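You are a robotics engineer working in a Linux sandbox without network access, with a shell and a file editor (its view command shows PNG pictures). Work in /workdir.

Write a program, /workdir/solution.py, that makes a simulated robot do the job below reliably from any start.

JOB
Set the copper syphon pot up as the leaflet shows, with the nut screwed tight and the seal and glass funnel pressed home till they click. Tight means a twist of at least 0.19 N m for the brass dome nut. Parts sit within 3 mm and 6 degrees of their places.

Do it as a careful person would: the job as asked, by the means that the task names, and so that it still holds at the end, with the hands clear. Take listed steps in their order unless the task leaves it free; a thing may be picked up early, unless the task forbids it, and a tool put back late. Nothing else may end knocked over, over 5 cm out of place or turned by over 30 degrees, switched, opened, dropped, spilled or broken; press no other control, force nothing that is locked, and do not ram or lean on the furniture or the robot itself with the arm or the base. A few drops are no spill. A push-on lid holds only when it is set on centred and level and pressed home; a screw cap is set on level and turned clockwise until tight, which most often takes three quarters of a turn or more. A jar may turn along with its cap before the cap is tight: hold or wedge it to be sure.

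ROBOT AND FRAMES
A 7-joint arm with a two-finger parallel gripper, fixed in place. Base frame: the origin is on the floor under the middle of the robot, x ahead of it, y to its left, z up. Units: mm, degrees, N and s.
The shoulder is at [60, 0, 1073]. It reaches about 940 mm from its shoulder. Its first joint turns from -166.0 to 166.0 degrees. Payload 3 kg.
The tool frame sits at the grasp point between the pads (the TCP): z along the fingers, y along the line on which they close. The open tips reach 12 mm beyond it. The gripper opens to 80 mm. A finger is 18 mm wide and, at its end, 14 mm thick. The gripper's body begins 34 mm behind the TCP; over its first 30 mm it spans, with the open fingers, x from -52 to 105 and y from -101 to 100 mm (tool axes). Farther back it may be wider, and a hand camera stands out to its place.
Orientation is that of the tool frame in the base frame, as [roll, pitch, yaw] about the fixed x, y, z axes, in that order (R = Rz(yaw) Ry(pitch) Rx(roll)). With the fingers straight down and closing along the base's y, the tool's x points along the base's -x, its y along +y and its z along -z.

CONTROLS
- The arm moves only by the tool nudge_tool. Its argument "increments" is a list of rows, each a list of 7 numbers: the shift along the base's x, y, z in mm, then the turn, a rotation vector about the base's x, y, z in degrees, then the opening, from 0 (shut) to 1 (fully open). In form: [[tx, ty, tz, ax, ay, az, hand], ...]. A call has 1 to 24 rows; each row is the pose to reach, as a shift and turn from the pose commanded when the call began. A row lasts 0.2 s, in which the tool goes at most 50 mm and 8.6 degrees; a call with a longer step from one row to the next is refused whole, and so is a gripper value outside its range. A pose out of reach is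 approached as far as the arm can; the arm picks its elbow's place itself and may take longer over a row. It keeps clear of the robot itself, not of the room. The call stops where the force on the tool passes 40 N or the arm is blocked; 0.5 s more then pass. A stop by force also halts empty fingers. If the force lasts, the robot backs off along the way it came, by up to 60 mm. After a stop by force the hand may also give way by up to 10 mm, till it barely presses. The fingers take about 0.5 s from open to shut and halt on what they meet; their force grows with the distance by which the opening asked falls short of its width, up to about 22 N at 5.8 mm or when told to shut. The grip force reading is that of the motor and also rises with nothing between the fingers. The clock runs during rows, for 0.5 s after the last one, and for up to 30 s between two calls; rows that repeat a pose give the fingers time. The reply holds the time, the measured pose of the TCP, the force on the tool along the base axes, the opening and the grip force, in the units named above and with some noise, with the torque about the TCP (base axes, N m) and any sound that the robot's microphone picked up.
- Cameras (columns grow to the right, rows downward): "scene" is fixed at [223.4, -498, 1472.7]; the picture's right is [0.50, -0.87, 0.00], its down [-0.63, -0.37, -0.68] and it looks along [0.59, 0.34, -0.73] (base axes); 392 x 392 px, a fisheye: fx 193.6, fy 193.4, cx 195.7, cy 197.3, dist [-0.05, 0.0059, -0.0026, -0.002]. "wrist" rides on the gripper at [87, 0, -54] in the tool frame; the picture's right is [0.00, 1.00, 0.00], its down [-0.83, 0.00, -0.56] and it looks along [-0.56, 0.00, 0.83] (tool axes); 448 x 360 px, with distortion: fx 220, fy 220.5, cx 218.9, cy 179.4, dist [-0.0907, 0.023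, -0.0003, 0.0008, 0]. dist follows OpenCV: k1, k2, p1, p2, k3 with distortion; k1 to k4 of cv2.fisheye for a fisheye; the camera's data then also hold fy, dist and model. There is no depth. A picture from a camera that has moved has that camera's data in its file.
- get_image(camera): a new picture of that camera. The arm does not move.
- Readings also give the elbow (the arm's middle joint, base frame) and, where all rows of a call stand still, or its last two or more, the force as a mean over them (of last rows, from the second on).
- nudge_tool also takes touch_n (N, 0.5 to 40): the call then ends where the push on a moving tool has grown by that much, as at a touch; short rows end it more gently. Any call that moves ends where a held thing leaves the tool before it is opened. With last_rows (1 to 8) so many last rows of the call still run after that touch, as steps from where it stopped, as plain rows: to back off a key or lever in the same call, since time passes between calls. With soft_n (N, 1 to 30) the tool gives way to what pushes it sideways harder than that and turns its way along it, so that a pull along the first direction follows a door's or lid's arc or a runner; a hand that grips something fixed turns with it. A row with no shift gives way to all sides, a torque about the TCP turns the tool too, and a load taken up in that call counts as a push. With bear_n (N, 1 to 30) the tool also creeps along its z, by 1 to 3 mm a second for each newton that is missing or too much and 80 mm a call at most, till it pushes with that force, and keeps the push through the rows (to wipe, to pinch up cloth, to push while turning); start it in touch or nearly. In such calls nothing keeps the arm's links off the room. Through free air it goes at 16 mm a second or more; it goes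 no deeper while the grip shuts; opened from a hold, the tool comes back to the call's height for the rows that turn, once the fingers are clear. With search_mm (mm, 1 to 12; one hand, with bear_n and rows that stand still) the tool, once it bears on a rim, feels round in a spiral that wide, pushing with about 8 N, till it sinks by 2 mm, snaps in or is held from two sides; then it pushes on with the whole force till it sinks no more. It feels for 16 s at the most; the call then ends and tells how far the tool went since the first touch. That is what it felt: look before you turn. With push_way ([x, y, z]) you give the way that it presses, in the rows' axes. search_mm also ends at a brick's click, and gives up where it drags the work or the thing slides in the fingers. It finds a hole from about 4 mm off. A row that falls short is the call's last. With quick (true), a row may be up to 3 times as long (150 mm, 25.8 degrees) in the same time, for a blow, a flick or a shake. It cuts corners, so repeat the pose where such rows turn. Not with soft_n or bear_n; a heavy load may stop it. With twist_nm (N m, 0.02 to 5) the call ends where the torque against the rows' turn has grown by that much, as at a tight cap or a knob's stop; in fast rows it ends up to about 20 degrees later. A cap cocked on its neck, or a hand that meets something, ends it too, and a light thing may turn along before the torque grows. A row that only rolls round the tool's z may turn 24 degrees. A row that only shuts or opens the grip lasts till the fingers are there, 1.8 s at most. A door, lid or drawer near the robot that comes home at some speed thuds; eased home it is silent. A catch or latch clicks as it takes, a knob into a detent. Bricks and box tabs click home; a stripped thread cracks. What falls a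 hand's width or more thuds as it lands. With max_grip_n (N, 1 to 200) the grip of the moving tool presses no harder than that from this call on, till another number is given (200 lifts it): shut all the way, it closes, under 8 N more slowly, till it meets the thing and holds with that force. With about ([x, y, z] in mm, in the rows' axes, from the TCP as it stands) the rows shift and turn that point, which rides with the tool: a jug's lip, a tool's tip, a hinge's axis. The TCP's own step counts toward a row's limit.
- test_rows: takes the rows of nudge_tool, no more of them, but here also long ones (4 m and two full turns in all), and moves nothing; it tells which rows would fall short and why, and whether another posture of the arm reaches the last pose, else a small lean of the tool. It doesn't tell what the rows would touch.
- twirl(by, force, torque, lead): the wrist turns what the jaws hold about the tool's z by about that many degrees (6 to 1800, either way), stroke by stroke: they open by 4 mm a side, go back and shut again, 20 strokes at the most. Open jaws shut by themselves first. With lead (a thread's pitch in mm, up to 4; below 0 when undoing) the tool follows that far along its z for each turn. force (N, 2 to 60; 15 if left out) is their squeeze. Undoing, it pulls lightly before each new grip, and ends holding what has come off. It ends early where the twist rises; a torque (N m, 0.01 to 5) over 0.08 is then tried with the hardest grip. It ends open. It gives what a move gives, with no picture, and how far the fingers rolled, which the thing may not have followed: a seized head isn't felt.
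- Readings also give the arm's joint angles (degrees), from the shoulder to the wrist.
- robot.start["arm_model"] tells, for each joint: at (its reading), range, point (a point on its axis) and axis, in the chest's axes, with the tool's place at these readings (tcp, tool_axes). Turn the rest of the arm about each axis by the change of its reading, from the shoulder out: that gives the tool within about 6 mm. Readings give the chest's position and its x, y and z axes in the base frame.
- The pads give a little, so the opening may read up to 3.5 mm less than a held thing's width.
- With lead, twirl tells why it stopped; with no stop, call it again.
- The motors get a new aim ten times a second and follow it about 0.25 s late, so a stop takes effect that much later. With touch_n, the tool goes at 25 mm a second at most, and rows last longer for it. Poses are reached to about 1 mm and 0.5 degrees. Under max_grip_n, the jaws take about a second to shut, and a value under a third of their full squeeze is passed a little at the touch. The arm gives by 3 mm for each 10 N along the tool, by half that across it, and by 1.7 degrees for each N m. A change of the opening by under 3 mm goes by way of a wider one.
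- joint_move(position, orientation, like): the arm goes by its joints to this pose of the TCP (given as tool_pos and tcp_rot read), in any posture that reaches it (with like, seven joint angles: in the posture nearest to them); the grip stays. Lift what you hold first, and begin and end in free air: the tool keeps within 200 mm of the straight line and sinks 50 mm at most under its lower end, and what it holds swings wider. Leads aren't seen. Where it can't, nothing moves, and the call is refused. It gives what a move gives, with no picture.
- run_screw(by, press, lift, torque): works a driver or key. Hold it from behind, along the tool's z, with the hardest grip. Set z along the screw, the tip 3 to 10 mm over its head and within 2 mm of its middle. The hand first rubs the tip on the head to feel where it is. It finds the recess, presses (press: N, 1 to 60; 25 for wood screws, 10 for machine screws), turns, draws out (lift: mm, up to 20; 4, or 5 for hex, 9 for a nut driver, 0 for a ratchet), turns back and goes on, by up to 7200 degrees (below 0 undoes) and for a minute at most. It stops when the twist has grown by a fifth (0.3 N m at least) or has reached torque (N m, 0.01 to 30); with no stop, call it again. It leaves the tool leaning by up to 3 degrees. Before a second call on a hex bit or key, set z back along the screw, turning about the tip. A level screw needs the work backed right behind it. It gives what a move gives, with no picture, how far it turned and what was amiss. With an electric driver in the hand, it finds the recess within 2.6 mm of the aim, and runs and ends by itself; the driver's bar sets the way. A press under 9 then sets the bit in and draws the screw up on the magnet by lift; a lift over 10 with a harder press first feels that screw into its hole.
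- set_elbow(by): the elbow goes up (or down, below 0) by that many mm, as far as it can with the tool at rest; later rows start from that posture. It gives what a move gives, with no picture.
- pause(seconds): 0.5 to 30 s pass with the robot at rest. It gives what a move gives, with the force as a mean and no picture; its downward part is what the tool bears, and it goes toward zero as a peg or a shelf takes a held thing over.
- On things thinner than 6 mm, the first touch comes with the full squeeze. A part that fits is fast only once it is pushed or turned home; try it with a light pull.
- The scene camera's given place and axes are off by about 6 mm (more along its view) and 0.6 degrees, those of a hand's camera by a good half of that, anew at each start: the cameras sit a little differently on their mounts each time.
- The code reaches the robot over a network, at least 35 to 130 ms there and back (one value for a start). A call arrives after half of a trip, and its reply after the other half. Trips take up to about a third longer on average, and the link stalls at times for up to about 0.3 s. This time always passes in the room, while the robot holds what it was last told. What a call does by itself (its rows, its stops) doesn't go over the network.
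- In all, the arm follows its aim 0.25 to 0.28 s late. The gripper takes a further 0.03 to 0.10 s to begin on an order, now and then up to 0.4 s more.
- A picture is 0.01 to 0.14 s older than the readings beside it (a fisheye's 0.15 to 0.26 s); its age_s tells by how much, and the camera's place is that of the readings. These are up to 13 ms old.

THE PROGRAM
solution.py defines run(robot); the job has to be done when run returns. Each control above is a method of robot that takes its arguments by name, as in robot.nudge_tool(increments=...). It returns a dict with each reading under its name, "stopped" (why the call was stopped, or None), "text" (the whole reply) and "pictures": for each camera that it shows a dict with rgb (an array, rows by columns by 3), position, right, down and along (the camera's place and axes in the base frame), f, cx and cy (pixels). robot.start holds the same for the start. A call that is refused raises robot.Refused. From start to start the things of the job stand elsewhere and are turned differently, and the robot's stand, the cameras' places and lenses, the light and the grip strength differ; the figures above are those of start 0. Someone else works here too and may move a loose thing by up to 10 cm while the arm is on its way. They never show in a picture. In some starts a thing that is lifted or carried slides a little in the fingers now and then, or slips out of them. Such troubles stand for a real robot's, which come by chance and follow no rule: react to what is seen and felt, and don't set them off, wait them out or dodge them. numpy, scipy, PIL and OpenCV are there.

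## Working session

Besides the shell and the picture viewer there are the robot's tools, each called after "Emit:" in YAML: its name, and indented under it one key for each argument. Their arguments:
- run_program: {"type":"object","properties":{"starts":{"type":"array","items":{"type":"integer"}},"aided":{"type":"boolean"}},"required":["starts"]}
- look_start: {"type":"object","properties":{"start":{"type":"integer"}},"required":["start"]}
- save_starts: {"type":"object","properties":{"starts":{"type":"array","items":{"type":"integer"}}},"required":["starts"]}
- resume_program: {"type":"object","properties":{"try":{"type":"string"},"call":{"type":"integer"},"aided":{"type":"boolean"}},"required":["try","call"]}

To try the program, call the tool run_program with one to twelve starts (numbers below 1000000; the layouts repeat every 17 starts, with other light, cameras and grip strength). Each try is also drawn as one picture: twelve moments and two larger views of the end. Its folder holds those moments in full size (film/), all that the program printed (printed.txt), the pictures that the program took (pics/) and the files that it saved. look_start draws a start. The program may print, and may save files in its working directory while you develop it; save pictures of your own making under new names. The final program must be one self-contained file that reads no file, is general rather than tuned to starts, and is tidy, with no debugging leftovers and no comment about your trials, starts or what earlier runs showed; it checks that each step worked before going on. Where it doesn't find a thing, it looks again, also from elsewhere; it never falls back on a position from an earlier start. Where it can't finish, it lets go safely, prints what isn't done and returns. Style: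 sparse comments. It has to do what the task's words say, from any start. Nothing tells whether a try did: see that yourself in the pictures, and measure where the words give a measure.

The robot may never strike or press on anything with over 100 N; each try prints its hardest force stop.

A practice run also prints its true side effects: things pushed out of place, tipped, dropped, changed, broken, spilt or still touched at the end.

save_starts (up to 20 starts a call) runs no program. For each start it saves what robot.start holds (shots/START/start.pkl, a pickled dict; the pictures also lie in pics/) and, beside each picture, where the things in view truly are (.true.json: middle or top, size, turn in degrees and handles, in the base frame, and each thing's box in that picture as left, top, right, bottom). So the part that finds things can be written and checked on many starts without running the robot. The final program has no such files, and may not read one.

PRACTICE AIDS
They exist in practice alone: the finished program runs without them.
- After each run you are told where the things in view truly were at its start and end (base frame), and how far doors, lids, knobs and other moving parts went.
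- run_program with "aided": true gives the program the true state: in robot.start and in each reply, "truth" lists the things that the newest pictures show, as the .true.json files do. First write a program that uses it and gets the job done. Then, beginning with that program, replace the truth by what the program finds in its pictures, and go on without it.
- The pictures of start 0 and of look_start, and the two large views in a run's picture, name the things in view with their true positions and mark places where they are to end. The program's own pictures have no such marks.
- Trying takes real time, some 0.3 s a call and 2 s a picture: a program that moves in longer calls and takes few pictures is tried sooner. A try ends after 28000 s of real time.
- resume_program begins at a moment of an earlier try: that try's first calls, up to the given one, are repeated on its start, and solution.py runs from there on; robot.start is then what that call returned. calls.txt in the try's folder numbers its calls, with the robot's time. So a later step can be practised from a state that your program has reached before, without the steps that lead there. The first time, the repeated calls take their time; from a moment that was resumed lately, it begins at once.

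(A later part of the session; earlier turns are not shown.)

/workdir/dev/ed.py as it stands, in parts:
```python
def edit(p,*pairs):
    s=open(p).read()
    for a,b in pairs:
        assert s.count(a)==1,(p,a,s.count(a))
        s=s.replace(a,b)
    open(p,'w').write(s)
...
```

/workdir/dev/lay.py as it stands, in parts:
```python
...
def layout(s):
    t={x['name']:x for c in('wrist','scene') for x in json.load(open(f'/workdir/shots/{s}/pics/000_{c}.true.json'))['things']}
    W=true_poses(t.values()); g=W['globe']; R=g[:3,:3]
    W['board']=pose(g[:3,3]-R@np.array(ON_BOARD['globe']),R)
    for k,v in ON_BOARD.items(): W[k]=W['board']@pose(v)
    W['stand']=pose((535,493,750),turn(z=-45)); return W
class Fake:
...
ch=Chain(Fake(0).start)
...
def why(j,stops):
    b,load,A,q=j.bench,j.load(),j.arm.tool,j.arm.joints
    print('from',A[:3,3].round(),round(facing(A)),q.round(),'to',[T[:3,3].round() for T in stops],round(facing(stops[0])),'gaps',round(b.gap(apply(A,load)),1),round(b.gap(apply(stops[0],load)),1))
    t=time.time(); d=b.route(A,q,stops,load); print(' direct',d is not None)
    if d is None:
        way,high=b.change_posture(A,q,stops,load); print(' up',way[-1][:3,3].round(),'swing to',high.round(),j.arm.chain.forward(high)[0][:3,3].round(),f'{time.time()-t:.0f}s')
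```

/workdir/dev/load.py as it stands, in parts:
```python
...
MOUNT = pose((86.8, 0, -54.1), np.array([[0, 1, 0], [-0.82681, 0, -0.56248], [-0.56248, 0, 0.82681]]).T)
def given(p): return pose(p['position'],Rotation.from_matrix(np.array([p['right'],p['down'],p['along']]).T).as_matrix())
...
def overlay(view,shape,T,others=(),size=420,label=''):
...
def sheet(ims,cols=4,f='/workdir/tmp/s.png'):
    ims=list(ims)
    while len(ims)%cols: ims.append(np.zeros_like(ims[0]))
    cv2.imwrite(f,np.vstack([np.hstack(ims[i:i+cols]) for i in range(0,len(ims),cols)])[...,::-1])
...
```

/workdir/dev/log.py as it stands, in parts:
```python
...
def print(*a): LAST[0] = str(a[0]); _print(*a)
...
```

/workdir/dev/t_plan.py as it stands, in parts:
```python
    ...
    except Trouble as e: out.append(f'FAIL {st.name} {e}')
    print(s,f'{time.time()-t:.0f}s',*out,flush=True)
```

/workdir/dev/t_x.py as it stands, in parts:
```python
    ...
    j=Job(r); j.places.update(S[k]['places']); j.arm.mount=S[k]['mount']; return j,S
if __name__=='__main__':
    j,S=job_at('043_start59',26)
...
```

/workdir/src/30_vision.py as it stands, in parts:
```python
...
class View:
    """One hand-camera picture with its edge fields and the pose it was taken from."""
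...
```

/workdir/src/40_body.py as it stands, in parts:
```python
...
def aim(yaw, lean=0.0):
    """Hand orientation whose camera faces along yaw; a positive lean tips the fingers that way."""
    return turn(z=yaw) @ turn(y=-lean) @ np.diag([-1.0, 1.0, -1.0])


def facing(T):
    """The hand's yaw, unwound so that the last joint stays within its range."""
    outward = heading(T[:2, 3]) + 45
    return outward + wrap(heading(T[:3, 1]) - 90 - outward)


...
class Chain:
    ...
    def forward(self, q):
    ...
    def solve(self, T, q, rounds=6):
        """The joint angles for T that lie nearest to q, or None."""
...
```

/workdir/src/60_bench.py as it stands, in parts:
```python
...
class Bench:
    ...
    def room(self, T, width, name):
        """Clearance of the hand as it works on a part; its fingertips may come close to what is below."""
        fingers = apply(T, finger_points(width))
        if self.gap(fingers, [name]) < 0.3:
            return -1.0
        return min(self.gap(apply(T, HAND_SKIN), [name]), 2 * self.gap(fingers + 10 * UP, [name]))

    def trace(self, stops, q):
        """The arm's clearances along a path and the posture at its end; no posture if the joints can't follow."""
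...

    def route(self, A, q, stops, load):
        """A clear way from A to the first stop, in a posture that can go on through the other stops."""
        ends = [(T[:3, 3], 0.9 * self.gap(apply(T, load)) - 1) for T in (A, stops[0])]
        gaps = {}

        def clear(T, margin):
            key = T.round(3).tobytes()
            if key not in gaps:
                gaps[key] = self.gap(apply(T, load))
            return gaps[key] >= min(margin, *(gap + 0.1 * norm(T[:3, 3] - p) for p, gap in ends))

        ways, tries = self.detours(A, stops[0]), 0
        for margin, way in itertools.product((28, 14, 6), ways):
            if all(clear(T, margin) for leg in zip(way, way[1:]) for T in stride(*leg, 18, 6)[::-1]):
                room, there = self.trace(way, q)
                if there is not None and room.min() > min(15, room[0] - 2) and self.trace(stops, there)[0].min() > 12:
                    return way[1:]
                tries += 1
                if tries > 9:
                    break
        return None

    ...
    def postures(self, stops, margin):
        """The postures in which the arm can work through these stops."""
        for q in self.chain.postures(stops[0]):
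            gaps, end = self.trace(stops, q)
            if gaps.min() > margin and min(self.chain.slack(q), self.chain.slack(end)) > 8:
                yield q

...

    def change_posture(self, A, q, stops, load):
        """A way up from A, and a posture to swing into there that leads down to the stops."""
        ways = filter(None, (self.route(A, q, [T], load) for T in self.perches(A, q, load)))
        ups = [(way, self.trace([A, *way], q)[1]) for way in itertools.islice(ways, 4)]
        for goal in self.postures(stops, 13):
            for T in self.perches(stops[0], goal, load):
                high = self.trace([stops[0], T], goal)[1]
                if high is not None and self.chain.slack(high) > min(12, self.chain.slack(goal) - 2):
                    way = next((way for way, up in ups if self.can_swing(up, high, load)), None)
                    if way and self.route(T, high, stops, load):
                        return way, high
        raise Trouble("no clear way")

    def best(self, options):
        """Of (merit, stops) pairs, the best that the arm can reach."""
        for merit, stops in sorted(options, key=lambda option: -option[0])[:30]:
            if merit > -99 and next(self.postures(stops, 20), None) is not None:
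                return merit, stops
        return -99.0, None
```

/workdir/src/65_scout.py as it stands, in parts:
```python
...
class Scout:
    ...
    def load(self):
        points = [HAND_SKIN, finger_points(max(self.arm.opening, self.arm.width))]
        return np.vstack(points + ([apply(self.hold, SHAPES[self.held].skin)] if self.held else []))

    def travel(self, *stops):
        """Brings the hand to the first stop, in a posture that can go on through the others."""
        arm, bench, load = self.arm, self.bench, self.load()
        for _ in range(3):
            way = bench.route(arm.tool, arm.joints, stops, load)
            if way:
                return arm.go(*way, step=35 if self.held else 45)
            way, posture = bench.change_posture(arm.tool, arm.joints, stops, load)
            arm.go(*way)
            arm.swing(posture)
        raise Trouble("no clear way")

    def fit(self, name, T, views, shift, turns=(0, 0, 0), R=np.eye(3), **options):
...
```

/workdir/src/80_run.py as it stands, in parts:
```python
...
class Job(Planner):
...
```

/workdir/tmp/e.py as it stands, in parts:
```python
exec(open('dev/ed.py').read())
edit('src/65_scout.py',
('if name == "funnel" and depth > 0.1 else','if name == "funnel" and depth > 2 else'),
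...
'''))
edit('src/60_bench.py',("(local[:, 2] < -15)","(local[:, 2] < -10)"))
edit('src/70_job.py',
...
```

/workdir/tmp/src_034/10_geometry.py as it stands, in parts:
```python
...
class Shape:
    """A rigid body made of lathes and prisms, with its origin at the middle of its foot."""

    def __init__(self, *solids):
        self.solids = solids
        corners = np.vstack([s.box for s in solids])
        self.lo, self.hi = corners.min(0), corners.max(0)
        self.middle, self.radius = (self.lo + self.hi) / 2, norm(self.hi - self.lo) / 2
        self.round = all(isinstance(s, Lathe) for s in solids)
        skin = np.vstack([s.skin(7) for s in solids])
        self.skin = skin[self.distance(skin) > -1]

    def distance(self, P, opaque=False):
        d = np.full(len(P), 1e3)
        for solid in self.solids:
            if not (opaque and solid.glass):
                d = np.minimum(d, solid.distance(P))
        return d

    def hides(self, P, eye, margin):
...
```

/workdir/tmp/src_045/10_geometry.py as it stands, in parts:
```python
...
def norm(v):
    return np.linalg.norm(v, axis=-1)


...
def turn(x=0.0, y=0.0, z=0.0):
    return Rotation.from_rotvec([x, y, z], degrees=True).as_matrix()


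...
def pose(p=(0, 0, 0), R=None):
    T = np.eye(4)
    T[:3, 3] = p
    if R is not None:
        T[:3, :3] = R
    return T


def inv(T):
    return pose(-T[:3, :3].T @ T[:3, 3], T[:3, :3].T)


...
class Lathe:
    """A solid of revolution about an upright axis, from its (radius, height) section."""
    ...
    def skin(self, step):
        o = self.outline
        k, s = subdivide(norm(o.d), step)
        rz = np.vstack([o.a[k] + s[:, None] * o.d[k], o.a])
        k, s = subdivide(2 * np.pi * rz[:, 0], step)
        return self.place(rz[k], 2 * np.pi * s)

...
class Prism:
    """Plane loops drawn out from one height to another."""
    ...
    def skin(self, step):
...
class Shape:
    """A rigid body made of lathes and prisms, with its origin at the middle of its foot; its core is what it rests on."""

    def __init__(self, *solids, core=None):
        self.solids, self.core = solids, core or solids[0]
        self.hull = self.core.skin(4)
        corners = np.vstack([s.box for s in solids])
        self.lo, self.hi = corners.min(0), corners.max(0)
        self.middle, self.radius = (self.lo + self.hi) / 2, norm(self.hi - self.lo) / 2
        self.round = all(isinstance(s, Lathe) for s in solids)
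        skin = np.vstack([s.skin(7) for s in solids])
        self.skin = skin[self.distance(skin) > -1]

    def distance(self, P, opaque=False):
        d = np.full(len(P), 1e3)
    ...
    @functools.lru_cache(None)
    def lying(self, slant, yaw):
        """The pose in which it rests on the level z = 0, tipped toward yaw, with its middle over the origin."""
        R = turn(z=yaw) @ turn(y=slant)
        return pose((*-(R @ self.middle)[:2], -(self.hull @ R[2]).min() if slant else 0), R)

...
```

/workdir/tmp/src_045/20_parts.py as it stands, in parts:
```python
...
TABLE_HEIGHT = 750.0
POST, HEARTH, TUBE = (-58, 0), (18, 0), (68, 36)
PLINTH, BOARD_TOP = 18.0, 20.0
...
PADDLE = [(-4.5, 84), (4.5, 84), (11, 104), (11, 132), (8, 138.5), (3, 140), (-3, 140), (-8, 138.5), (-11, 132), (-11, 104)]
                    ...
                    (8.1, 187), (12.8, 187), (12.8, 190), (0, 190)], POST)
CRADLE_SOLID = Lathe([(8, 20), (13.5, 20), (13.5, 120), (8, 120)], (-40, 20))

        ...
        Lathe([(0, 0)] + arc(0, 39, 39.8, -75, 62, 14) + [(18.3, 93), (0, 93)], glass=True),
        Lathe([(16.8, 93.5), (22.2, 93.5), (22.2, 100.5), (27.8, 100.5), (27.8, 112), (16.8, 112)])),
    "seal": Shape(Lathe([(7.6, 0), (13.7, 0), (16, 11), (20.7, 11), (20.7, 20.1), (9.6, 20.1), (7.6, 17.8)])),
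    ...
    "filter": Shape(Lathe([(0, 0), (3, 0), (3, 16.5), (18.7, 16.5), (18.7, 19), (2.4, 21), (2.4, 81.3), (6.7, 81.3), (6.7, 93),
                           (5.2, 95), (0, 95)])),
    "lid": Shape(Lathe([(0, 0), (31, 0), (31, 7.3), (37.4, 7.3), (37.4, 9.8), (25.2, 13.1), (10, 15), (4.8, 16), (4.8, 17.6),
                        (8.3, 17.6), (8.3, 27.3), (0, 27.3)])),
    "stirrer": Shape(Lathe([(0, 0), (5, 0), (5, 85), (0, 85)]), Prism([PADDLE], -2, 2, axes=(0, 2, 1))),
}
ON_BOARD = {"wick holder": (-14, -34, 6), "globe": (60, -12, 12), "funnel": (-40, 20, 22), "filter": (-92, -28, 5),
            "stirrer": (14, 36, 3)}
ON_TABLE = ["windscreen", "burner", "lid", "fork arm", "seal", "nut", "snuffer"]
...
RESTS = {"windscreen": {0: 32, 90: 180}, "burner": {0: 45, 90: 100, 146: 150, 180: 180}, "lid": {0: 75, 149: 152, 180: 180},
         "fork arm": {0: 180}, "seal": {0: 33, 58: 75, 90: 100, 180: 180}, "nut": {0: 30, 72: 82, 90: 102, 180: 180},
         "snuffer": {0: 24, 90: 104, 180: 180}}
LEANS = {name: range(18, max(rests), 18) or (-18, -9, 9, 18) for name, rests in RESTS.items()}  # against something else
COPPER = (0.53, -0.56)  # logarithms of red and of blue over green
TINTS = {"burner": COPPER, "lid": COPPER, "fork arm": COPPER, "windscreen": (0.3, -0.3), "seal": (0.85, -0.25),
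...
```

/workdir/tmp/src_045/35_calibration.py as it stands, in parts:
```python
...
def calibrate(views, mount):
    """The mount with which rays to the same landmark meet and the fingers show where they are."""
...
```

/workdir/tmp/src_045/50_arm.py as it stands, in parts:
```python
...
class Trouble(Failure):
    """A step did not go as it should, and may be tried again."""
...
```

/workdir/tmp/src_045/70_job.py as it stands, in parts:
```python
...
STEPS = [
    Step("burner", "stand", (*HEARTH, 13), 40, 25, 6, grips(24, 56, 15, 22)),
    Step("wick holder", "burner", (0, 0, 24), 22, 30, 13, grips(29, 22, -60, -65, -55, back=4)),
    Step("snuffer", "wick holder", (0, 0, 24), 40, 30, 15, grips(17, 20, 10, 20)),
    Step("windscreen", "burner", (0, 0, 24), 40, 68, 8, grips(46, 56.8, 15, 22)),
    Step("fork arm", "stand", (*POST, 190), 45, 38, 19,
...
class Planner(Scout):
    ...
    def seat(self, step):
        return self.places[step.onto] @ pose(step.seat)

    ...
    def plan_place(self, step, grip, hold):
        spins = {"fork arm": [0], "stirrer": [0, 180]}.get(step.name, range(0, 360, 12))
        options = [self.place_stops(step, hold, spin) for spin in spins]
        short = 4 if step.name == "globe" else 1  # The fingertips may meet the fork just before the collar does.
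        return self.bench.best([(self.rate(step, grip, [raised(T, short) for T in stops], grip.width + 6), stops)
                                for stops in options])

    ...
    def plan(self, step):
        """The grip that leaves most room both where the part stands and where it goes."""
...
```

View /workdir/runs/046_start1009/film.png

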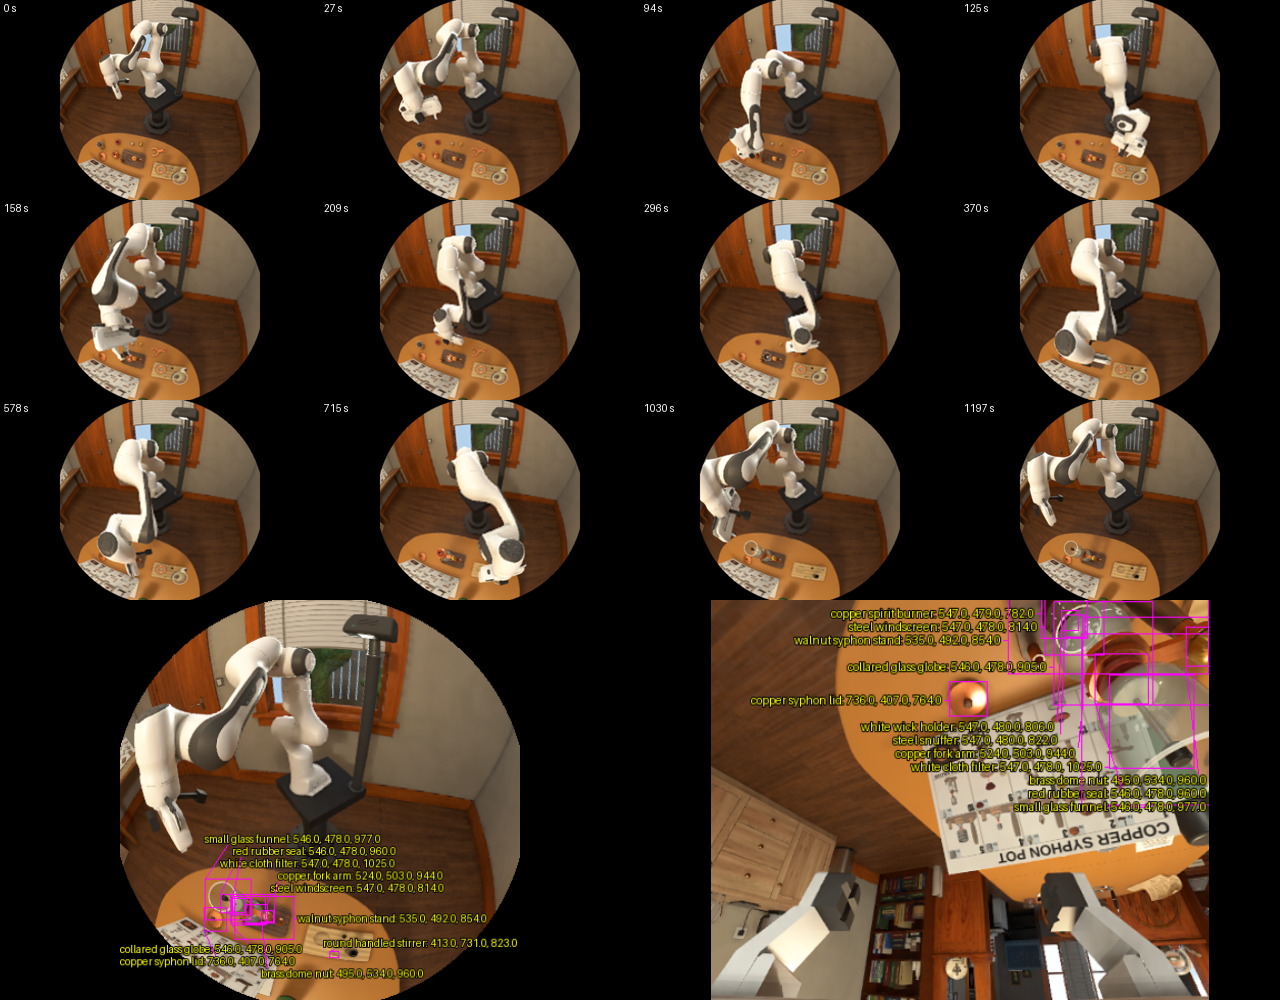

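```bash
cd /workdir && cat dev/t_plan2.py; grep -h -A14 "== lid pick" runs/04[2-5]*/log.txt | grep -c joint_move; grep -l "no clear way" runs/*/printed.txt | tail -20; ls dev
```

```text
import os; os.environ['OMP_NUM_THREADS']=os.environ['OPENBLAS_NUM_THREADS']='1'
exec(open('/workdir/dev/lay.py').read())
for s in map(int,sys.argv[1:]):
    j=Job(Fake(s)); j.places.update(layout(s)); W=j.places; j.homes=[W[n][:3,3] for n in ON_TABLE if n in W]
    if 'nut' not in W: print(s,'no nut'); continue
    for st in STEPS[:5]: W[st.name]=j.seat(st)@st.droop
    st=STEPS[5]; g=st.grips[0]; m,stops=j.plan_pick(st,g)
    gap=stops and max(j.bench.trace(stops,q)[0].min() for q in ch.postures(stops[0]))
    m2,g2,s2=j.plan(st)
    print(s,W['nut'][:2,3],'pick',round(m,1),'arm gap',gap and round(gap,1),'plan',round(m2,1),g2 and g2.lean, 'place',stops and round(j.plan_place(st,g,inv(stops[1])@W['nut'])[0],1),flush=True)
9
runs/015_start0/printed.txt
runs/018_start0/printed.txt
runs/019_start0/printed.txt
runs/023_start3/printed.txt
runs/023_start4/printed.txt
runs/036_start50/printed.txt
runs/038_start78/printed.txt
runs/043_start59/printed.txt
runs/043_start9/printed.txt
runs/046_start1001/printed.txt
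runs/046_start1009/printed.txt
runs/046_start1011/printed.txt
ba.py
base.py
build.sh
calls.py
drop.py
e1.py
e2.py
e3.py
e4.py
e5.py
e6.py
ed.py
forkyaw.py
geo.py
globey.py
kin.py
lay.py
load.py
log.py
p.sh
rect.py
shapes.py
show.py
slide2.py
slides.py
stir.py
sum.py
t_back.py
t_col.py
t_corner.py
t_fork.py
t_judge.py
t_judge2.py
t_judge3.py
t_plan.py
t_plan2.py
t_scan.py
t_stir.py
t_stock.py
t_tilt.py
t_turn.py
t_x.py
t_x2.py
t_x3.py
t_x4.py
tune.py
unused.py
x1.py
x2.py
x3.py
x4.py
x5.py
x6.py
x_pop.py
x_stir.py
```

```bash
cd /workdir && nproc && cat dev/drop.py && cat > dev/t_lid.py <<'E'
import os; os.environ['OMP_NUM_THREADS']=os.environ['OPENBLAS_NUM_THREADS']='1'
exec(open('/workdir/dev/lay.py').read())
def world(s=0,upto=10):
    j=Job(Fake(s)); j.places.update(layout(s)); W=j.places; j.homes=[W[n][:3,3] for n in ON_TABLE if n in W]
    for st in STEPS[:upto]: W[st.name]=j.seat(st); j.done.append(st.name)
    return j
def put(j,T,q=None):
    j.arm.tool=T; j.arm.joints=ch.solve(T,ch.postures(T)[0] if q is None else q,30)
if __name__=='__main__':
    j=world(1009%17); W=j.places; W['lid']=pose((736,407,750))
    put(j,pose((640,457,1080),aim(-31))); j.arm.opening=j.arm.width=34
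    m,g,stops=j.plan(STEPS[10]); print(m,g.lean,facing(stops[1]),j.arm.joints)
    for q in ch.postures(stops[0]): 
        gaps,e=j.bench.trace(stops,q); print(q.round(),gaps.min().round(1))
    why(j,stops)
    b=j.bench; load=j.load()
    way,high=b.change_posture(j.arm.tool,j.arm.joints,stops,load); T=ch.forward(high)[0]
    r=b.route(T,high,stops,load); print([x[:3,3].round() for x in r]); g,there=b.trace([T,*r],high); print(g.round(),there.round(),b.trace(stops,there)[0].round())
E
python3 dev/t_lid.py
```

```text
2

# ---- harness: drop each loose part and recover it
def _run(robot):
    job = Job(robot); arm = job.arm
    job.survey()
    rng = np.random.default_rng(int(abs(job.places['nut'][0, 3]) * 1000) % 9999)
    names = list(rng.permutation(['snuffer', 'nut', 'lid', 'snuffer', 'nut', 'lid', 'snuffer']))[:DROPS]
    def state(n): t = TRUTH.get(n, {}); return f"{t.get('centre')} tilt {t.get('tilt')}"
    for n in names:
        step = next(s for s in STEPS if s.name == n)
        try:
            job.fetch(step)
            here = arm.tool; stand = job.places['stand'][:3, 3]
            share, height, lean = rng.choice([0, 0, 0.3, 0.55]), rng.choice([10, 40, 80]), rng.choice([0, -20, -35])
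            T = pose(here[:3, 3] + share * (stand - here[:3, 3]) * [1, 1, 0] + UP * height, aim(facing(here), job.grip.lean + lean))
            for _ in range(8):
                if job.bench.gap(apply(T, job.load())) < 15: T = raised(T, 20)
            try: job.travel(T)
            except Trouble: pass
            LABEL[0] = n + ' DROP'
            arm.holding = False; arm.grip(80)
            job.regroup(step, False)
            msg = f'{n}: dropped ({share}, {height}, {lean}) -> {state(n)}; found tilt {tilt(job.places[n]):.0f} {err(n, job.places[n])}'
            L('##', msg); _print(msg)
            job.fetch(step)
            job.measure_hold(arm.look())
            msg = f"   held {err(n, arm.tool @ job.hold)}"; L('##', msg); _print(msg)
            job.origin = shifted(SHAPES[n].lying(0, heading(job.origin[:3, 0])), (*job.homes[ON_TABLE.index(n)][:2], 750)) if n != 'fork arm' else pose(job.homes[ON_TABLE.index(n)], FORK0[0])
            if job.bench.gap(apply(raised(job.origin, 12), SHAPES[n].skin)) < 10: job.origin = (lambda st: st[1] @ job.hold)(job.plan_set_down(step, job.grip, job.origin, job.hold)[1])
            job.put_back(step)
        except Failure as f:
            msg = f'{n}: FAILED {f} {state(n)}'; L('##', msg); _print(msg)
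            try: job.withdraw() if not job.held else (job.back_out(), job.held and job.put_back(step))
            except Failure: return
Planner.plan_place = lambda s, *a: (10, None)
DROPS = 5
FORK0 = []
hook(Scout, 'survey', lambda s, r: FORK0.append(s.places['fork arm'][:3, :3].copy()))
17.904219561918648 12 31.03473955194761 [38.23 37.43  0.   62.78 -0.   79.79 69.23]
[31. 52. -0. 77. -0. 38.  0.] -13.7
[ 42.  54. -15.  77.  18.  39.  -9.] -24.9
[ 20.  54.  15.  77. -18.  39.   9.] -0.9
[ 45.  54. -18.  77.  22.  40. -11.] -27.1
[ 17.  54.  18.  77. -22.  40.  11.] 2.2
[ 49.  56. -24.  76.  28.  41. -14.] -30.0
[ 14.  56.  24.  76. -28.  41.  14.] 6.7
[ 49.  56. -25.  76.  29.  42. -15.] -30.3
[ 13.  56.  25.  76. -29.  42.  15.] 7.7
[ 55.  59. -33.  75.  39.  44. -19.] -32.9
[  7.  59.  33.  75. -39.  44.  19.] 14.4
[ 62.  64. -45.  74.  53.  50. -24.] -39.2
[  0.  64.  45.  74. -53.  50.  24.] 22.0
[ 67.  70. -55.  73.  64.  55. -27.] -42.2
[ -4.  70.  55.  73. -64.  55.  27.] 26.7
from [ 640.  457. 1080.] -31 [38. 37.  0. 63. -0. 80. 69.] to [array([726., 401., 833.]), array([736., 407., 779.]), array([736., 407., 819.])] 31 gaps 36.3 41.3
 direct False
 up [ 547.  384. 1162.] swing to [-25.   6.  58. 104.  -6.  61.   4.] [ 591.  320. 1164.] 4s
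[array([ 726.,  401., 1164.]), array([726., 401., 833.])]
[60. 60. 60. 60. 60. 60. 60. 60. 60. 60. 60. 60. 60. 60. 60. 60. 56. 44. 34. 27. 22. 19. 18. 19. 19. 20.] [  5.  60.  37.  75. -43.  46.  21.] [20. 21. 27. 22. 24. 17.]
```

```bash
cd /workdir && python3 - <<'E'
exec(open('dev/load.py').read())
n=0
for f in sorted(glob.glob('runs/04[125]*/calls.pkl')):
    C=pickle.load(open(f,'rb'))
    for i,c in enumerate(C):
        if c[0]=='joint_move' and C[i+1][0]!='joint_move':
            like=np.array(c[2]['like']); q=np.array(c[3]['joint angles'])
            if 'wick' in c[1] or 'snuffer' in c[1]: 
                n+=1
                if n>6: continue
            nxt=[x for x in C[i+1:i+4] if x[0]=='nudge_tool']
            print(f[5:17],c[1][:14].ljust(14),like.round(),(q-like).round(1), np.array(nxt[0][3]['joint angles']).round() if nxt else '')
E
```

```text
041_start101 wick holder pl [ 74.  17. -31. 111. 153.  32.  36.] [-5.1 -0.8  5.5 -0.2 -0.3 -0.6 -1.5] [ 71.  38. -27. 111. 154.  32.  34.]
041_start101 snuffer pick   [ 25.  -8.  21. 116.   2.  61.   4.] [ 1.2  0.  -1.2  0.1 -0.3 -0.   0.1] [ 33.  24.  12. 132. -21.  15.  23.]
041_start97/ burner place   [  13.   17.   32.   83.    5.   87. -112.] [-0.4 -0.3  0.3  0.4 -0.  -0.3  0.2] [  22.   50.   25.   88.   -6.   53. -112.]
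041_start97/ wick holder pl [ 49.  13.  -5. 109. 153.  27.  21.] [-1.7  0.1  1.8 -0.2 -0.3 -0.4 -0.4] [ 48.  35.  -4. 109. 154.  26.  20.]
041_start97/ snuffer pick   [ 12. -16.  35. 121.  10.  62.  -1.] [ 0.1 -0.2 -0.1  0.3  0.3 -0.3 -0.1] [ 24.  23.  22. 136. -35.  15.  33.]
042_start101 wick holder pl [ 75.  17. -31. 111. 153.  31.  36.] [-3.3 -0.4  3.5 -0.1  0.1 -0.1 -1.2] [ 72.  38. -28. 111. 154.  31.  35.]
042_start101 snuffer pick   [ 25.  -8.  21. 116.   2.  61.   4.] [ 3.8  0.  -3.6  0.2 -0.6 -0.1  0.3] [ 32.  24.  13. 132. -22.  15.  23.]
042_start101 lid REGROUP    [ 2. 12. 29. 91. -6. 78. 12.] [ 2.4 -0.3 -2.8  0.1  0.7 -0.2 -0.7] [ 16.  56.  20.  66. -19.  61.  17.]
042_start86/ lid pick       [-62.  49. 111. 118. -36.  68. -29.] [-0.2 -0.8 -0.1  0.2  0.5 -0.6 -0.5] [-10.  72.  59.  80. -51.  48. -38.]
042_start87/ lid pick       [-67.  41. 111. 119. -27.  64. -35.] [ 0.1  0.6  0.1  0.1 -0.6  0.1  0.4] [ -8.  68.  54.  80. -44.  46. -40.]
042_start89/ windscreen pic [ 47.   3.  -1. 144.   6. -24.   2.] [-8.9  0.   9.6 -0.1  2.2  0.  -1.9] [ 41.  25.   6. 143.  13. -24.  -5.]
042_start89/ windscreen pla [ 38.   4.   3.  99.  12.  68. -51.] [-9.   0.2  9.4 -0.1 -0.8  0.1  0.5] [ 31.  31.  13. 104.   7.  35. -53.]
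042_start90/ seal pick      [ 88.   3. -28. 102. -19.  79. 104.] [-5.2 -0.1  5.5  0.  -0.5  0.1  0.5] [ 81.  24. -23. 121. -16.  41. 111.]
042_start91/ burner place   [  13.   16.   32.   85.    6.   86. -108.] [ 0.1  0.  -0.2 -0.1 -0.  -0.  -0. ] [  21.   47.   25.   91.   -5.   51. -109.]
042_start95/ stirrer place  [  21.   22.   -1.   66.   48.  109. -105.] [-3.2 -0.3  4.3  0.6 -1.2 -1.1  0.4] [  22.   53.    3.   61.   43.   88. -119.]
045_start102 nut pick       [ 74.  20. -18.  97.  17.  44. 108.] [-1.7 -0.2  1.9  0.1 -0.8 -0.2  0.4] [ 71.  41. -14.  97.  14.  44. 110.]
045_start103 lid pick       [-86.  44. 127. 132. -20.  65. -43.] [ 1.8  2.  -0.9  0.1 -2.2  0.5  1.6] [ -3.  65.  48.  78. -33.  46. -52.]
045_start104 lid pick       [-73.  33. 113. 120. -17.  61. -42.] [ 1.4  1.7 -0.5 -0.3 -2.1  0.8  1.5] [ -4.  64.  47.  81. -34.  42. -45.]
045_start108 stirrer pick   [ 68.  -7.  -9. 121.  53.  35. -75.] [-7.7  0.1  7.3 -0.2  1.   0.7 -0.9] [  57.   40.    5.   92.   80.   24. -106.]
045_start112 stirrer place  [  20.   23.   -1.   66.   48.  110. -105.] [-2.9 -0.3  4.2  0.6 -1.3 -1.1  0.3] [  22.   54.    3.   59.   43.   89. -120.]
```

```bash
cd /workdir && cat > dev/t_lid2.py <<'E'
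exec(open('/workdir/dev/t_lid.py').read().split("if __name__")[0])
rng=np.random.default_rng(1)
def simulate(j):
    arm=j.arm; arm.swings=0; arm.least=99
    def go(*stops,**k):
        g,q=j.bench.trace([arm.tool,*stops],arm.joints); arm.tool,arm.joints=stops[-1],q; arm.least=min(arm.least,g.min())
    def swing(q):
        arm.swings+=1; T=ch.forward(q)[0]; e=np.clip(rng.normal(0,50/max(abs(q[1]),5)),-10,10)
        arm.tool,arm.joints=T,ch.solve(T,q+[e,0,-e,0,0,0,0],30)
    arm.go,arm.swing=go,swing
part=int(sys.argv[1])
pts=[(736,407),(745,400),(720,420),(700,440),(688,444),(720,400),(757,388),(747,387),(700,470),(670,470),(780,400),(800,380),(760,430),(660,440),(690,400),(820,330)]
for x,y in pts[part::2]:
    j=world(1009%17); W=j.places; W['lid']=pose((x,y,750)); t=time.time()
    put(j,pose((537,472,1127),aim(36,12))); j.arm.opening=j.arm.width=34; simulate(j)
    m,g,stops=j.plan(STEPS[10])
    if stops is None: print(x,y,'NO PLAN'); continue
    try: j.travel(*stops); r='ok'
    except Trouble as e: r='FAIL'
    out=f'{x} {y} merit {m:.1f} lean {g.lean} yaw {facing(stops[1]):.0f} {r} swings {j.arm.swings} least {j.arm.least:.0f} {j.arm.joints.round()}'
    if g in STEPS[10].grips and r=='ok':
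        j.arm.go(*stops[1:]); j.held,j.hold='lid',inv(stops[1])@W.pop('lid'); j.arm.swings=0; j.arm.opening=j.arm.width=16
        s2=j.plan_place(STEPS[10],g,j.hold)[1]
        try: j.travel(*s2); r='ok'
        except Trouble as e: r='FAIL'
        out+=f' place {r} swings {j.arm.swings} least {j.arm.least:.0f}'
    print(out,f'{time.time()-t:.0f}s',flush=True)
E
(python3 dev/t_lid2.py 0 > tmp/a.txt & python3 dev/t_lid2.py 1 > tmp/b.txt; wait); cat tmp/a.txt tmp/b.txt
```

```text
736 407 merit 17.9 lean 12 yaw 31 ok swings 1 least 17 [  6.  60.  36.  75. -42.  45.  20.] place ok swings 0 least 15 9s
720 420 merit 15.3 lean 12 yaw 80 ok swings 1 least 22 [  3.  63.  41.  72. -34.  50. -36.] place ok swings 0 least 14 10s
688 444 merit 11.5 lean 20 yaw 95 ok swings 1 least 26 [ -3.  64.  47.  79. -32.  45. -52.] place ok swings 0 least 12 18s
757 388 merit 17.9 lean 12 yaw 29 ok swings 1 least 21 [ 14.  57.  22.  73. -26.  42.  13.] place ok swings 0 least 20 6s
700 470 merit 2.5 lean 30 yaw 84 ok swings 1 least 44 [-11.  74.  59.  81. -47.  37. -37.] 16s
780 400 merit 16.0 lean 12 yaw 29 ok swings 2 least 16 [ 18.  62.  18.  62. -20.  47.   9.] place ok swings 0 least 16 10s
760 430 merit 17.9 lean 20 yaw 32 ok swings 1 least 16 [  6.  62.  35.  73. -48.  37.  24.] place ok swings 0 least 15 12s
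690 400 merit 17.7 lean 12 yaw 14 ok swings 1 least 19 [  9.  50.  30.  89. -41.  40.  43.] place ok swings 1 least 19 69s
745 400 merit 17.9 lean 12 yaw 30 ok swings 1 least 15 [ 12.  57.  25.  75. -30.  42.  15.] place ok swings 0 least 13 8s
700 440 merit 12.9 lean 20 yaw 88 ok swings 1 least 26 [ -1.  62.  43.  79. -28.  42. -48.] place ok swings 0 least 12 18s
720 400 merit 17.9 lean 12 yaw 31 ok swings 1 least 23 [  5.  56.  35.  81. -42.  42.  21.] place ok swings 0 least 17 9s
747 387 merit 17.9 lean 12 yaw 29 ok swings 1 least 21 [ 13.  55.  21.  77. -26.  41.  13.] place ok swings 0 least 19 6s
670 470 merit 5.5 lean 30 yaw 104 ok swings 1 least 39 [-10.  73.  59.  79. -36.  46. -62.] 8s
800 380 merit 14.6 lean 12 yaw 33 ok swings 0 least 22 [ 30.  63.  -5.  57.   8.  48. -10.] place ok swings 0 least 22 2s
660 440 merit 16.6 lean 20 yaw 102 ok swings 1 least 28 [ -5.  62.  48.  84. -31.  45. -58.] place ok swings 0 least 15 13s
820 330 merit 15.3 lean 12 yaw 23 ok swings 0 least 53 [28. 62. -7. 59.  8. 47. -3.] place ok swings 0 least 53 3s
```

```bash
cd /workdir && python3 - <<'E'
exec(open('dev/ed.py').read())
edit('src/60_bench.py',
('''    def route(self, A, q, stops, load):''','''    def route(self, A, q, stops, load, spare=0):'''),
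('''                if there is not None and room.min() > min(15, room[0] - 2) and self.trace(stops, there)[0].min() > 12:
                    return way[1:]
''','''                if there is not None and room.min() > min(15 + spare, room[0] - 2):
                    if self.trace(stops, there)[0].min() > 12 + spare:
                        return way[1:]
'''),
('''    def change_posture(self, A, q, stops, load):''','''    def change_posture(self, A, q, stops, load, spare):'''),
('''self.postures(stops, 13):''','''self.postures(stops, 13 + spare):'''),
('''                    if way and self.route(T, high, stops, load):
                        return way, high
        raise Trouble("no clear way")
''','''                    if way and self.route(T, high, stops, load, spare):
                        return way, high
        return None
'''),
('''        """Of (merit, stops) pairs, the best that the arm can reach."""
        for merit, stops in sorted(options, key=lambda option: -option[0])[:30]:
            if merit > -99 and next(self.postures(stops, 20), None) is not None:
                return merit, stops
        return -99.0, None
''','''        """Of (merit, stops) pairs, the best that the arm can reach; an elbow swung far out counts against it."""
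        best = -99.0, None
        for merit, stops in sorted(options, key=lambda option: -option[0])[:30]:
            q = next(self.postures(stops, 20), None) if merit > best[0] else None
            if q is not None:
                best = max(best, (merit - 0.06 * max(0, abs(q[2]) - 12), stops), key=lambda option: option[0])
        return best
'''))
edit('src/65_scout.py',
('''        for _ in range(3):
            way = bench.route(arm.tool, arm.joints, stops, load)
            if way:
                return arm.go(*way, step=35 if self.held else 45)
            way, posture = bench.change_posture(arm.tool, arm.joints, stops, load)
            arm.go(*way)
            arm.swing(posture)
        raise Trouble("no clear way")
''','''        way, step = bench.route(arm.tool, arm.joints, stops, load), 35 if self.held else 45
        for spare in (7, 0, 14, 3):  # A swing ends only near the posture asked for.
            change = None if way else bench.change_posture(arm.tool, arm.joints, stops, load, spare)
            if change:
                arm.go(*change[0], step=step)
                arm.swing(change[1])
                way = bench.route(arm.tool, arm.joints, stops, load)
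        if not way:
            raise Trouble("no clear way")
        arm.go(*way, step=step)
'''))
E
(python3 dev/t_lid2.py 0 > tmp/a.txt & python3 dev/t_lid2.py 1 > tmp/b.txt; wait); cat tmp/a.txt tmp/b.txt
```

```text
736 407 merit 16.0 lean 12 yaw 25 ok swings 1 least 20 [  2.  63.  43.  74. -52.  49.  31.] place ok swings 0 least 19 13s
720 420 merit 12.9 lean 12 yaw 80 ok swings 1 least 28 [ -1.  67.  49.  71. -44.  53. -33.] place ok swings 0 least 19 13s
688 444 merit 8.5 lean 20 yaw 95 ok swings 1 least 38 [-10.  74.  61.  77. -50.  52. -45.] place ok swings 0 least 23 19s
757 388 merit 17.4 lean 12 yaw 35 ok swings 1 least 27 [ 10.  58.  27.  73. -29.  43.   8.] place ok swings 0 least 25 12s
700 470 merit -0.4 lean 30 yaw 84 ok swings 1 least 44 [-11.  74.  59.  81. -47.  37. -37.] 25s
780 400 merit 15.3 lean 12 yaw 35 ok swings 1 least 20 [ 16.  63.  21.  61. -22.  47.   3.] place ok swings 0 least 20 10s
760 430 merit 16.2 lean 20 yaw 44 ok swings 1 least 29 [  2.  65.  41.  73. -48.  38.   9.] place ok swings 0 least 20 16s
690 400 merit 15.9 lean 12 yaw 14 ok swings 1 least 28 [ -1.  56.  43.  87. -56.  46.  49.] place ok swings 0 least 23 22s
745 400 merit 16.5 lean 12 yaw 36 ok swings 1 least 24 [  6.  60.  34.  74. -39.  45.  12.] place ok swings 0 least 21 10s
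700 440 merit 10.3 lean 20 yaw 88 ok swings 1 least 36 [ -7.  69.  54.  78. -43.  46. -41.] place ok swings 0 least 22 23s
720 400 merit 16.5 lean 12 yaw 37 ok swings 1 least 25 [  3.  57.  36.  81. -41.  42.  15.] place ok swings 0 least 19 15s
747 387 merit 17.3 lean 12 yaw 29 ok swings 1 least 28 [  8.  57.  30.  76. -35.  43.  17.] place ok swings 0 least 25 13s
670 470 merit 2.5 lean 30 yaw 104 ok swings 1 least 42 [-11.  76.  62.  78. -41.  48. -60.] 12s
800 380 merit 14.6 lean 12 yaw 33 ok swings 0 least 22 [ 30.  63.  -5.  57.   8.  48. -10.] place ok swings 0 least 22 2s
660 440 merit 14.0 lean 20 yaw 102 ok swings 1 least 35 [ -9.  67.  55.  83. -41.  48. -54.] place ok swings 0 least 22 21s
820 330 merit 15.3 lean 12 yaw 23 ok swings 0 least 53 [28. 62. -7. 59.  8. 47. -3.] place ok swings 0 least 53 4s
```

```bash
cd /workdir && cat >> dev/lay.py <<'E'
def plain(run,first=0):
    """views of an unaided run, calibrated"""
    F=sorted(glob.glob(f'/workdir/runs/{run}/pics/*wrist.json'))[1:]
    def one(f,mount):
        p=json.load(open(f)); p['rgb']=cv2.imread(f[:-4]+'png')[...,::-1].copy(); v=View(p,given(p)@inv(MOUNT),80,mount); v.n=int(f[-14:-11]); return v
    V=[one(f,MOUNT) for f in F[:6]]; mount=calibrate(V,MOUNT)
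    return V,[one(f,mount) for f in F[6:] if int(f[-14:-11])>=first],mount
E
python3 - <<'E'
exec(open('dev/lay.py').read())
ims=[]
for run,n,c in (('046_start1000','filter',(365,650,774)),('046_start1003','globe',(467,675,826)),('046_start1006','stirrer',(447,691,779))):
    S,V,m=plain(run); print(run,[(v.n,*v.tool[:3,3].round().astype(int).tolist()) for v in V[-32:-22]])
    for v in V[-4:]: ims.append(overlay(v,Shape(Lathe([(0,-60),(70,-60),(70,60),(0,60)])),pose(c),size=380,label=f'{n} {v.n}'))
sheet(ims)
E
```

```text
046_start1000 [(351, 309, 711, 906), (363, 314, 720, 851), (370, 441, 404, 1077), (373, 430, 521, 1082), (377, 285, 514, 1081), (380, 240, 618, 1079), (384, 397, 532, 1080), (388, 327, 593, 1120), (393, 440, 405, 1080), (397, 431, 518, 1081)]
046_start1003 [(261, 495, 687, 928), (267, 491, 700, 876), (274, 440, 407, 1080), (277, 430, 520, 1079), (280, 348, 481, 1080), (283, 315, 590, 1079), (287, 463, 485, 1079), (292, 400, 554, 1120), (297, 439, 406, 1080), (300, 431, 518, 1080)]
046_start1006 [(496, 429, 519, 1079), (499, 314, 549, 1080), (502, 271, 655, 1081), (508, 240, 716, 910), (511, 219, 636, 1082), (514, 157, 732, 1079), (518, 327, 674, 1081), (523, 247, 721, 1120), (528, 438, 405, 1080), (531, 428, 518, 1080)]
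```

View /workdir/tmp/s.png

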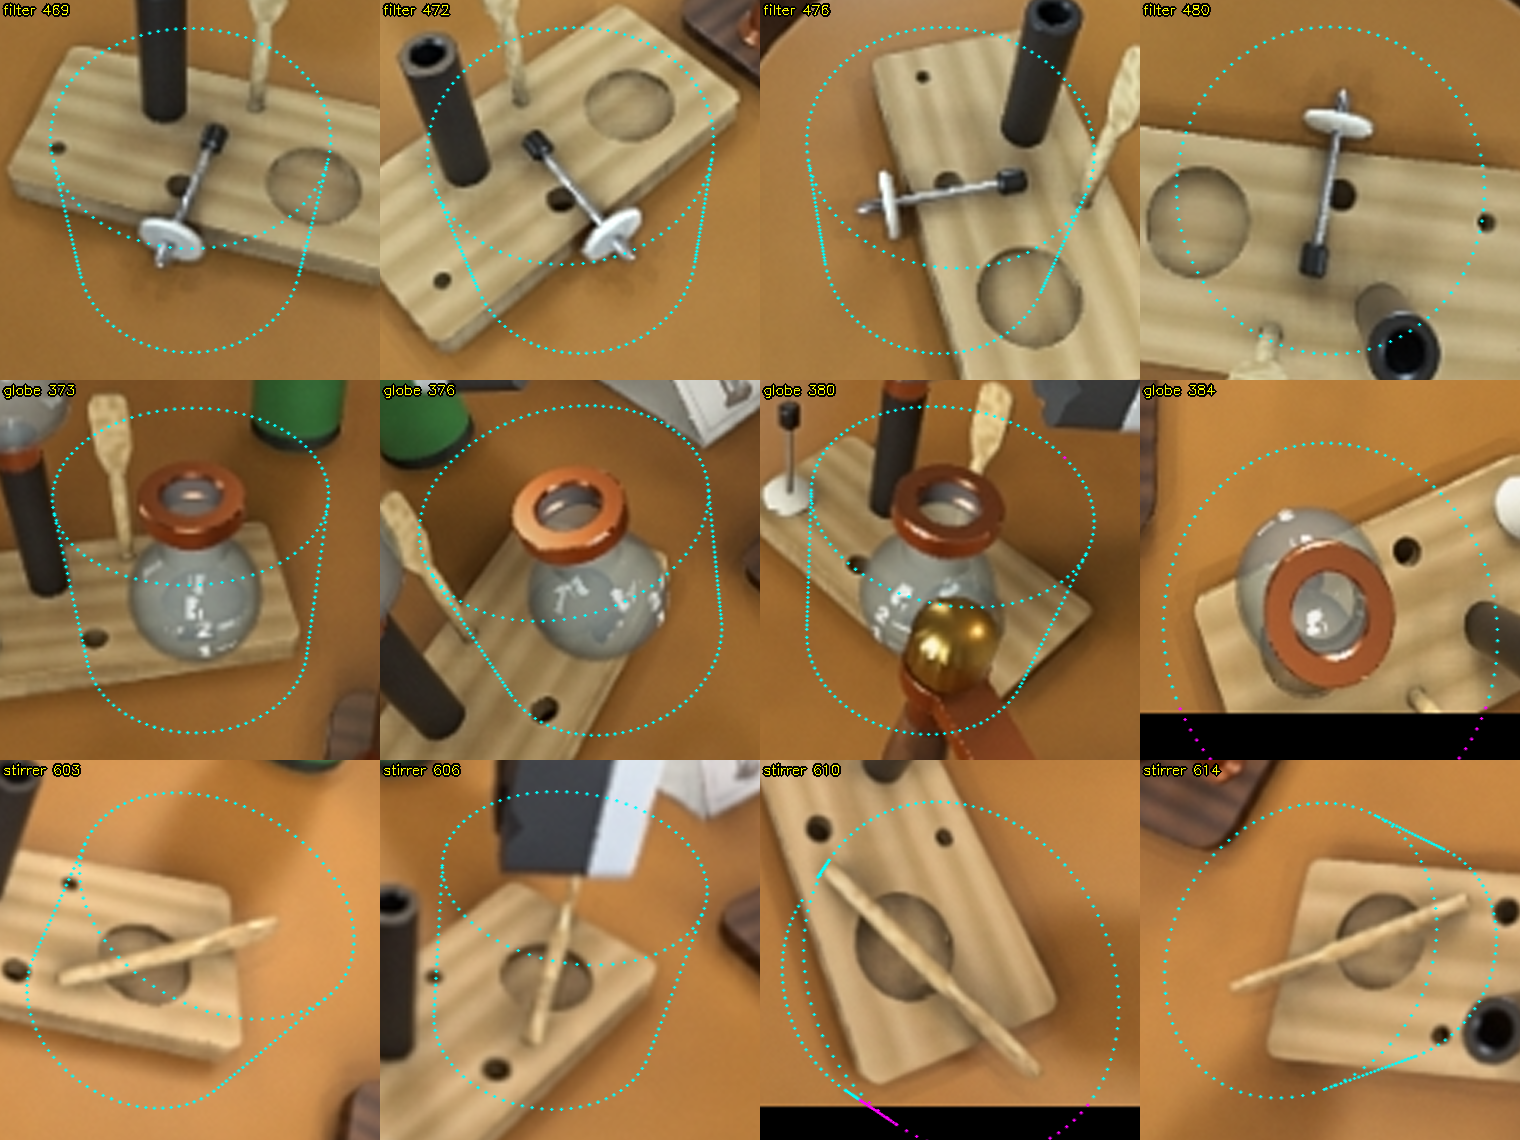

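```bash
cd /workdir && python3 - <<'E'
exec(open('dev/ed.py').read())
edit('src/10_geometry.py',
('''    """A rigid body made of lathes and prisms, with its origin at the middle of its foot; its core is what it rests on."""

    def __init__(self, *solids, core=None):
        self.solids, self.core = solids, core or solids[0]
        self.hull = self.core.skin(4)
''','''    """A rigid body made of lathes and prisms, with its origin at the middle of its foot.

    Fallen, it rests on its core, at one of its rolls, and is taken up between the two heights of its waist.
    """

    def __init__(self, *solids, core=None, waist=None, rolls=(0,)):
        self.solids, self.rolls = solids, rolls
        self.hull = np.vstack([s.skin(4) for s in ([core] if core else solids)])
        widest = self.hull[norm(self.hull[:, :2]) > norm(self.hull[:, :2]).max() - 0.3, 2]
        self.waist = waist or (widest.min(), widest.max())
'''),
('''    def lying(self, slant, yaw):''','''    def lying(self, slant, yaw, roll=0):'''),
('''        R = turn(z=yaw) @ turn(y=slant)
''','''        R = turn(z=yaw) @ turn(y=slant) @ turn(z=roll)
'''))
edit('src/20_parts.py',
('''POST, HEARTH, TUBE = (-58, 0), (18, 0), (68, 36)''','''POST, HEARTH, TUBE, CRADLE = (-58, 0), (18, 0), (68, 36), (-40, 20)'''),
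('''(13.5, 120), (8, 120)], (-40, 20))''','''(13.5, 120), (8, 120)], CRADLE)'''),
('''(27.8, 112), (16.8, 112)])),''','''(27.8, 112), (16.8, 112)]), waist=(100.5, 112)),'''),
('''                           (5.2, 95), (0, 95)])),''','''                           (5.2, 95), (0, 95)]), waist=(81.3, 93)),'''),
('''Prism([PADDLE], -2, 2, axes=(0, 2, 1))),''','''Prism([PADDLE], -2, 2, axes=(0, 2, 1)),
                     waist=(108, 132), rolls=(0, 90)),'''),
('''"funnel": (-40, 20, 22)''','''"funnel": (*CRADLE, 22)'''),
('''         "snuffer": {0: 24, 90: 104, 180: 180}}
LEANS = {name: range(18, max(rests), 18) or (-18, -9, 9, 18) for name, rests in RESTS.items()}  # against something else
''','''         "snuffer": {0: 24, 90: 104, 180: 180}, "wick holder": {0: 18, 72: 80, 90: 105, 117: 180},
         "globe": {0: 25, 100: 180}, "filter": {46: 60, 86: 90, 99: 180}, "stirrer": {88: 180}}
LEANS = {name: range(18, min(180, max(rests) + 27), 18) for name, rests in RESTS.items()}  # against something else
LEANS["fork arm"] = (-18, -9, 9, 18)
'''))
E
grep -n "5.2, 95" src/20_parts.py
```

```text
44:                           (5.2, 95), (0, 95)]), waist=(81.3, 93)),
```

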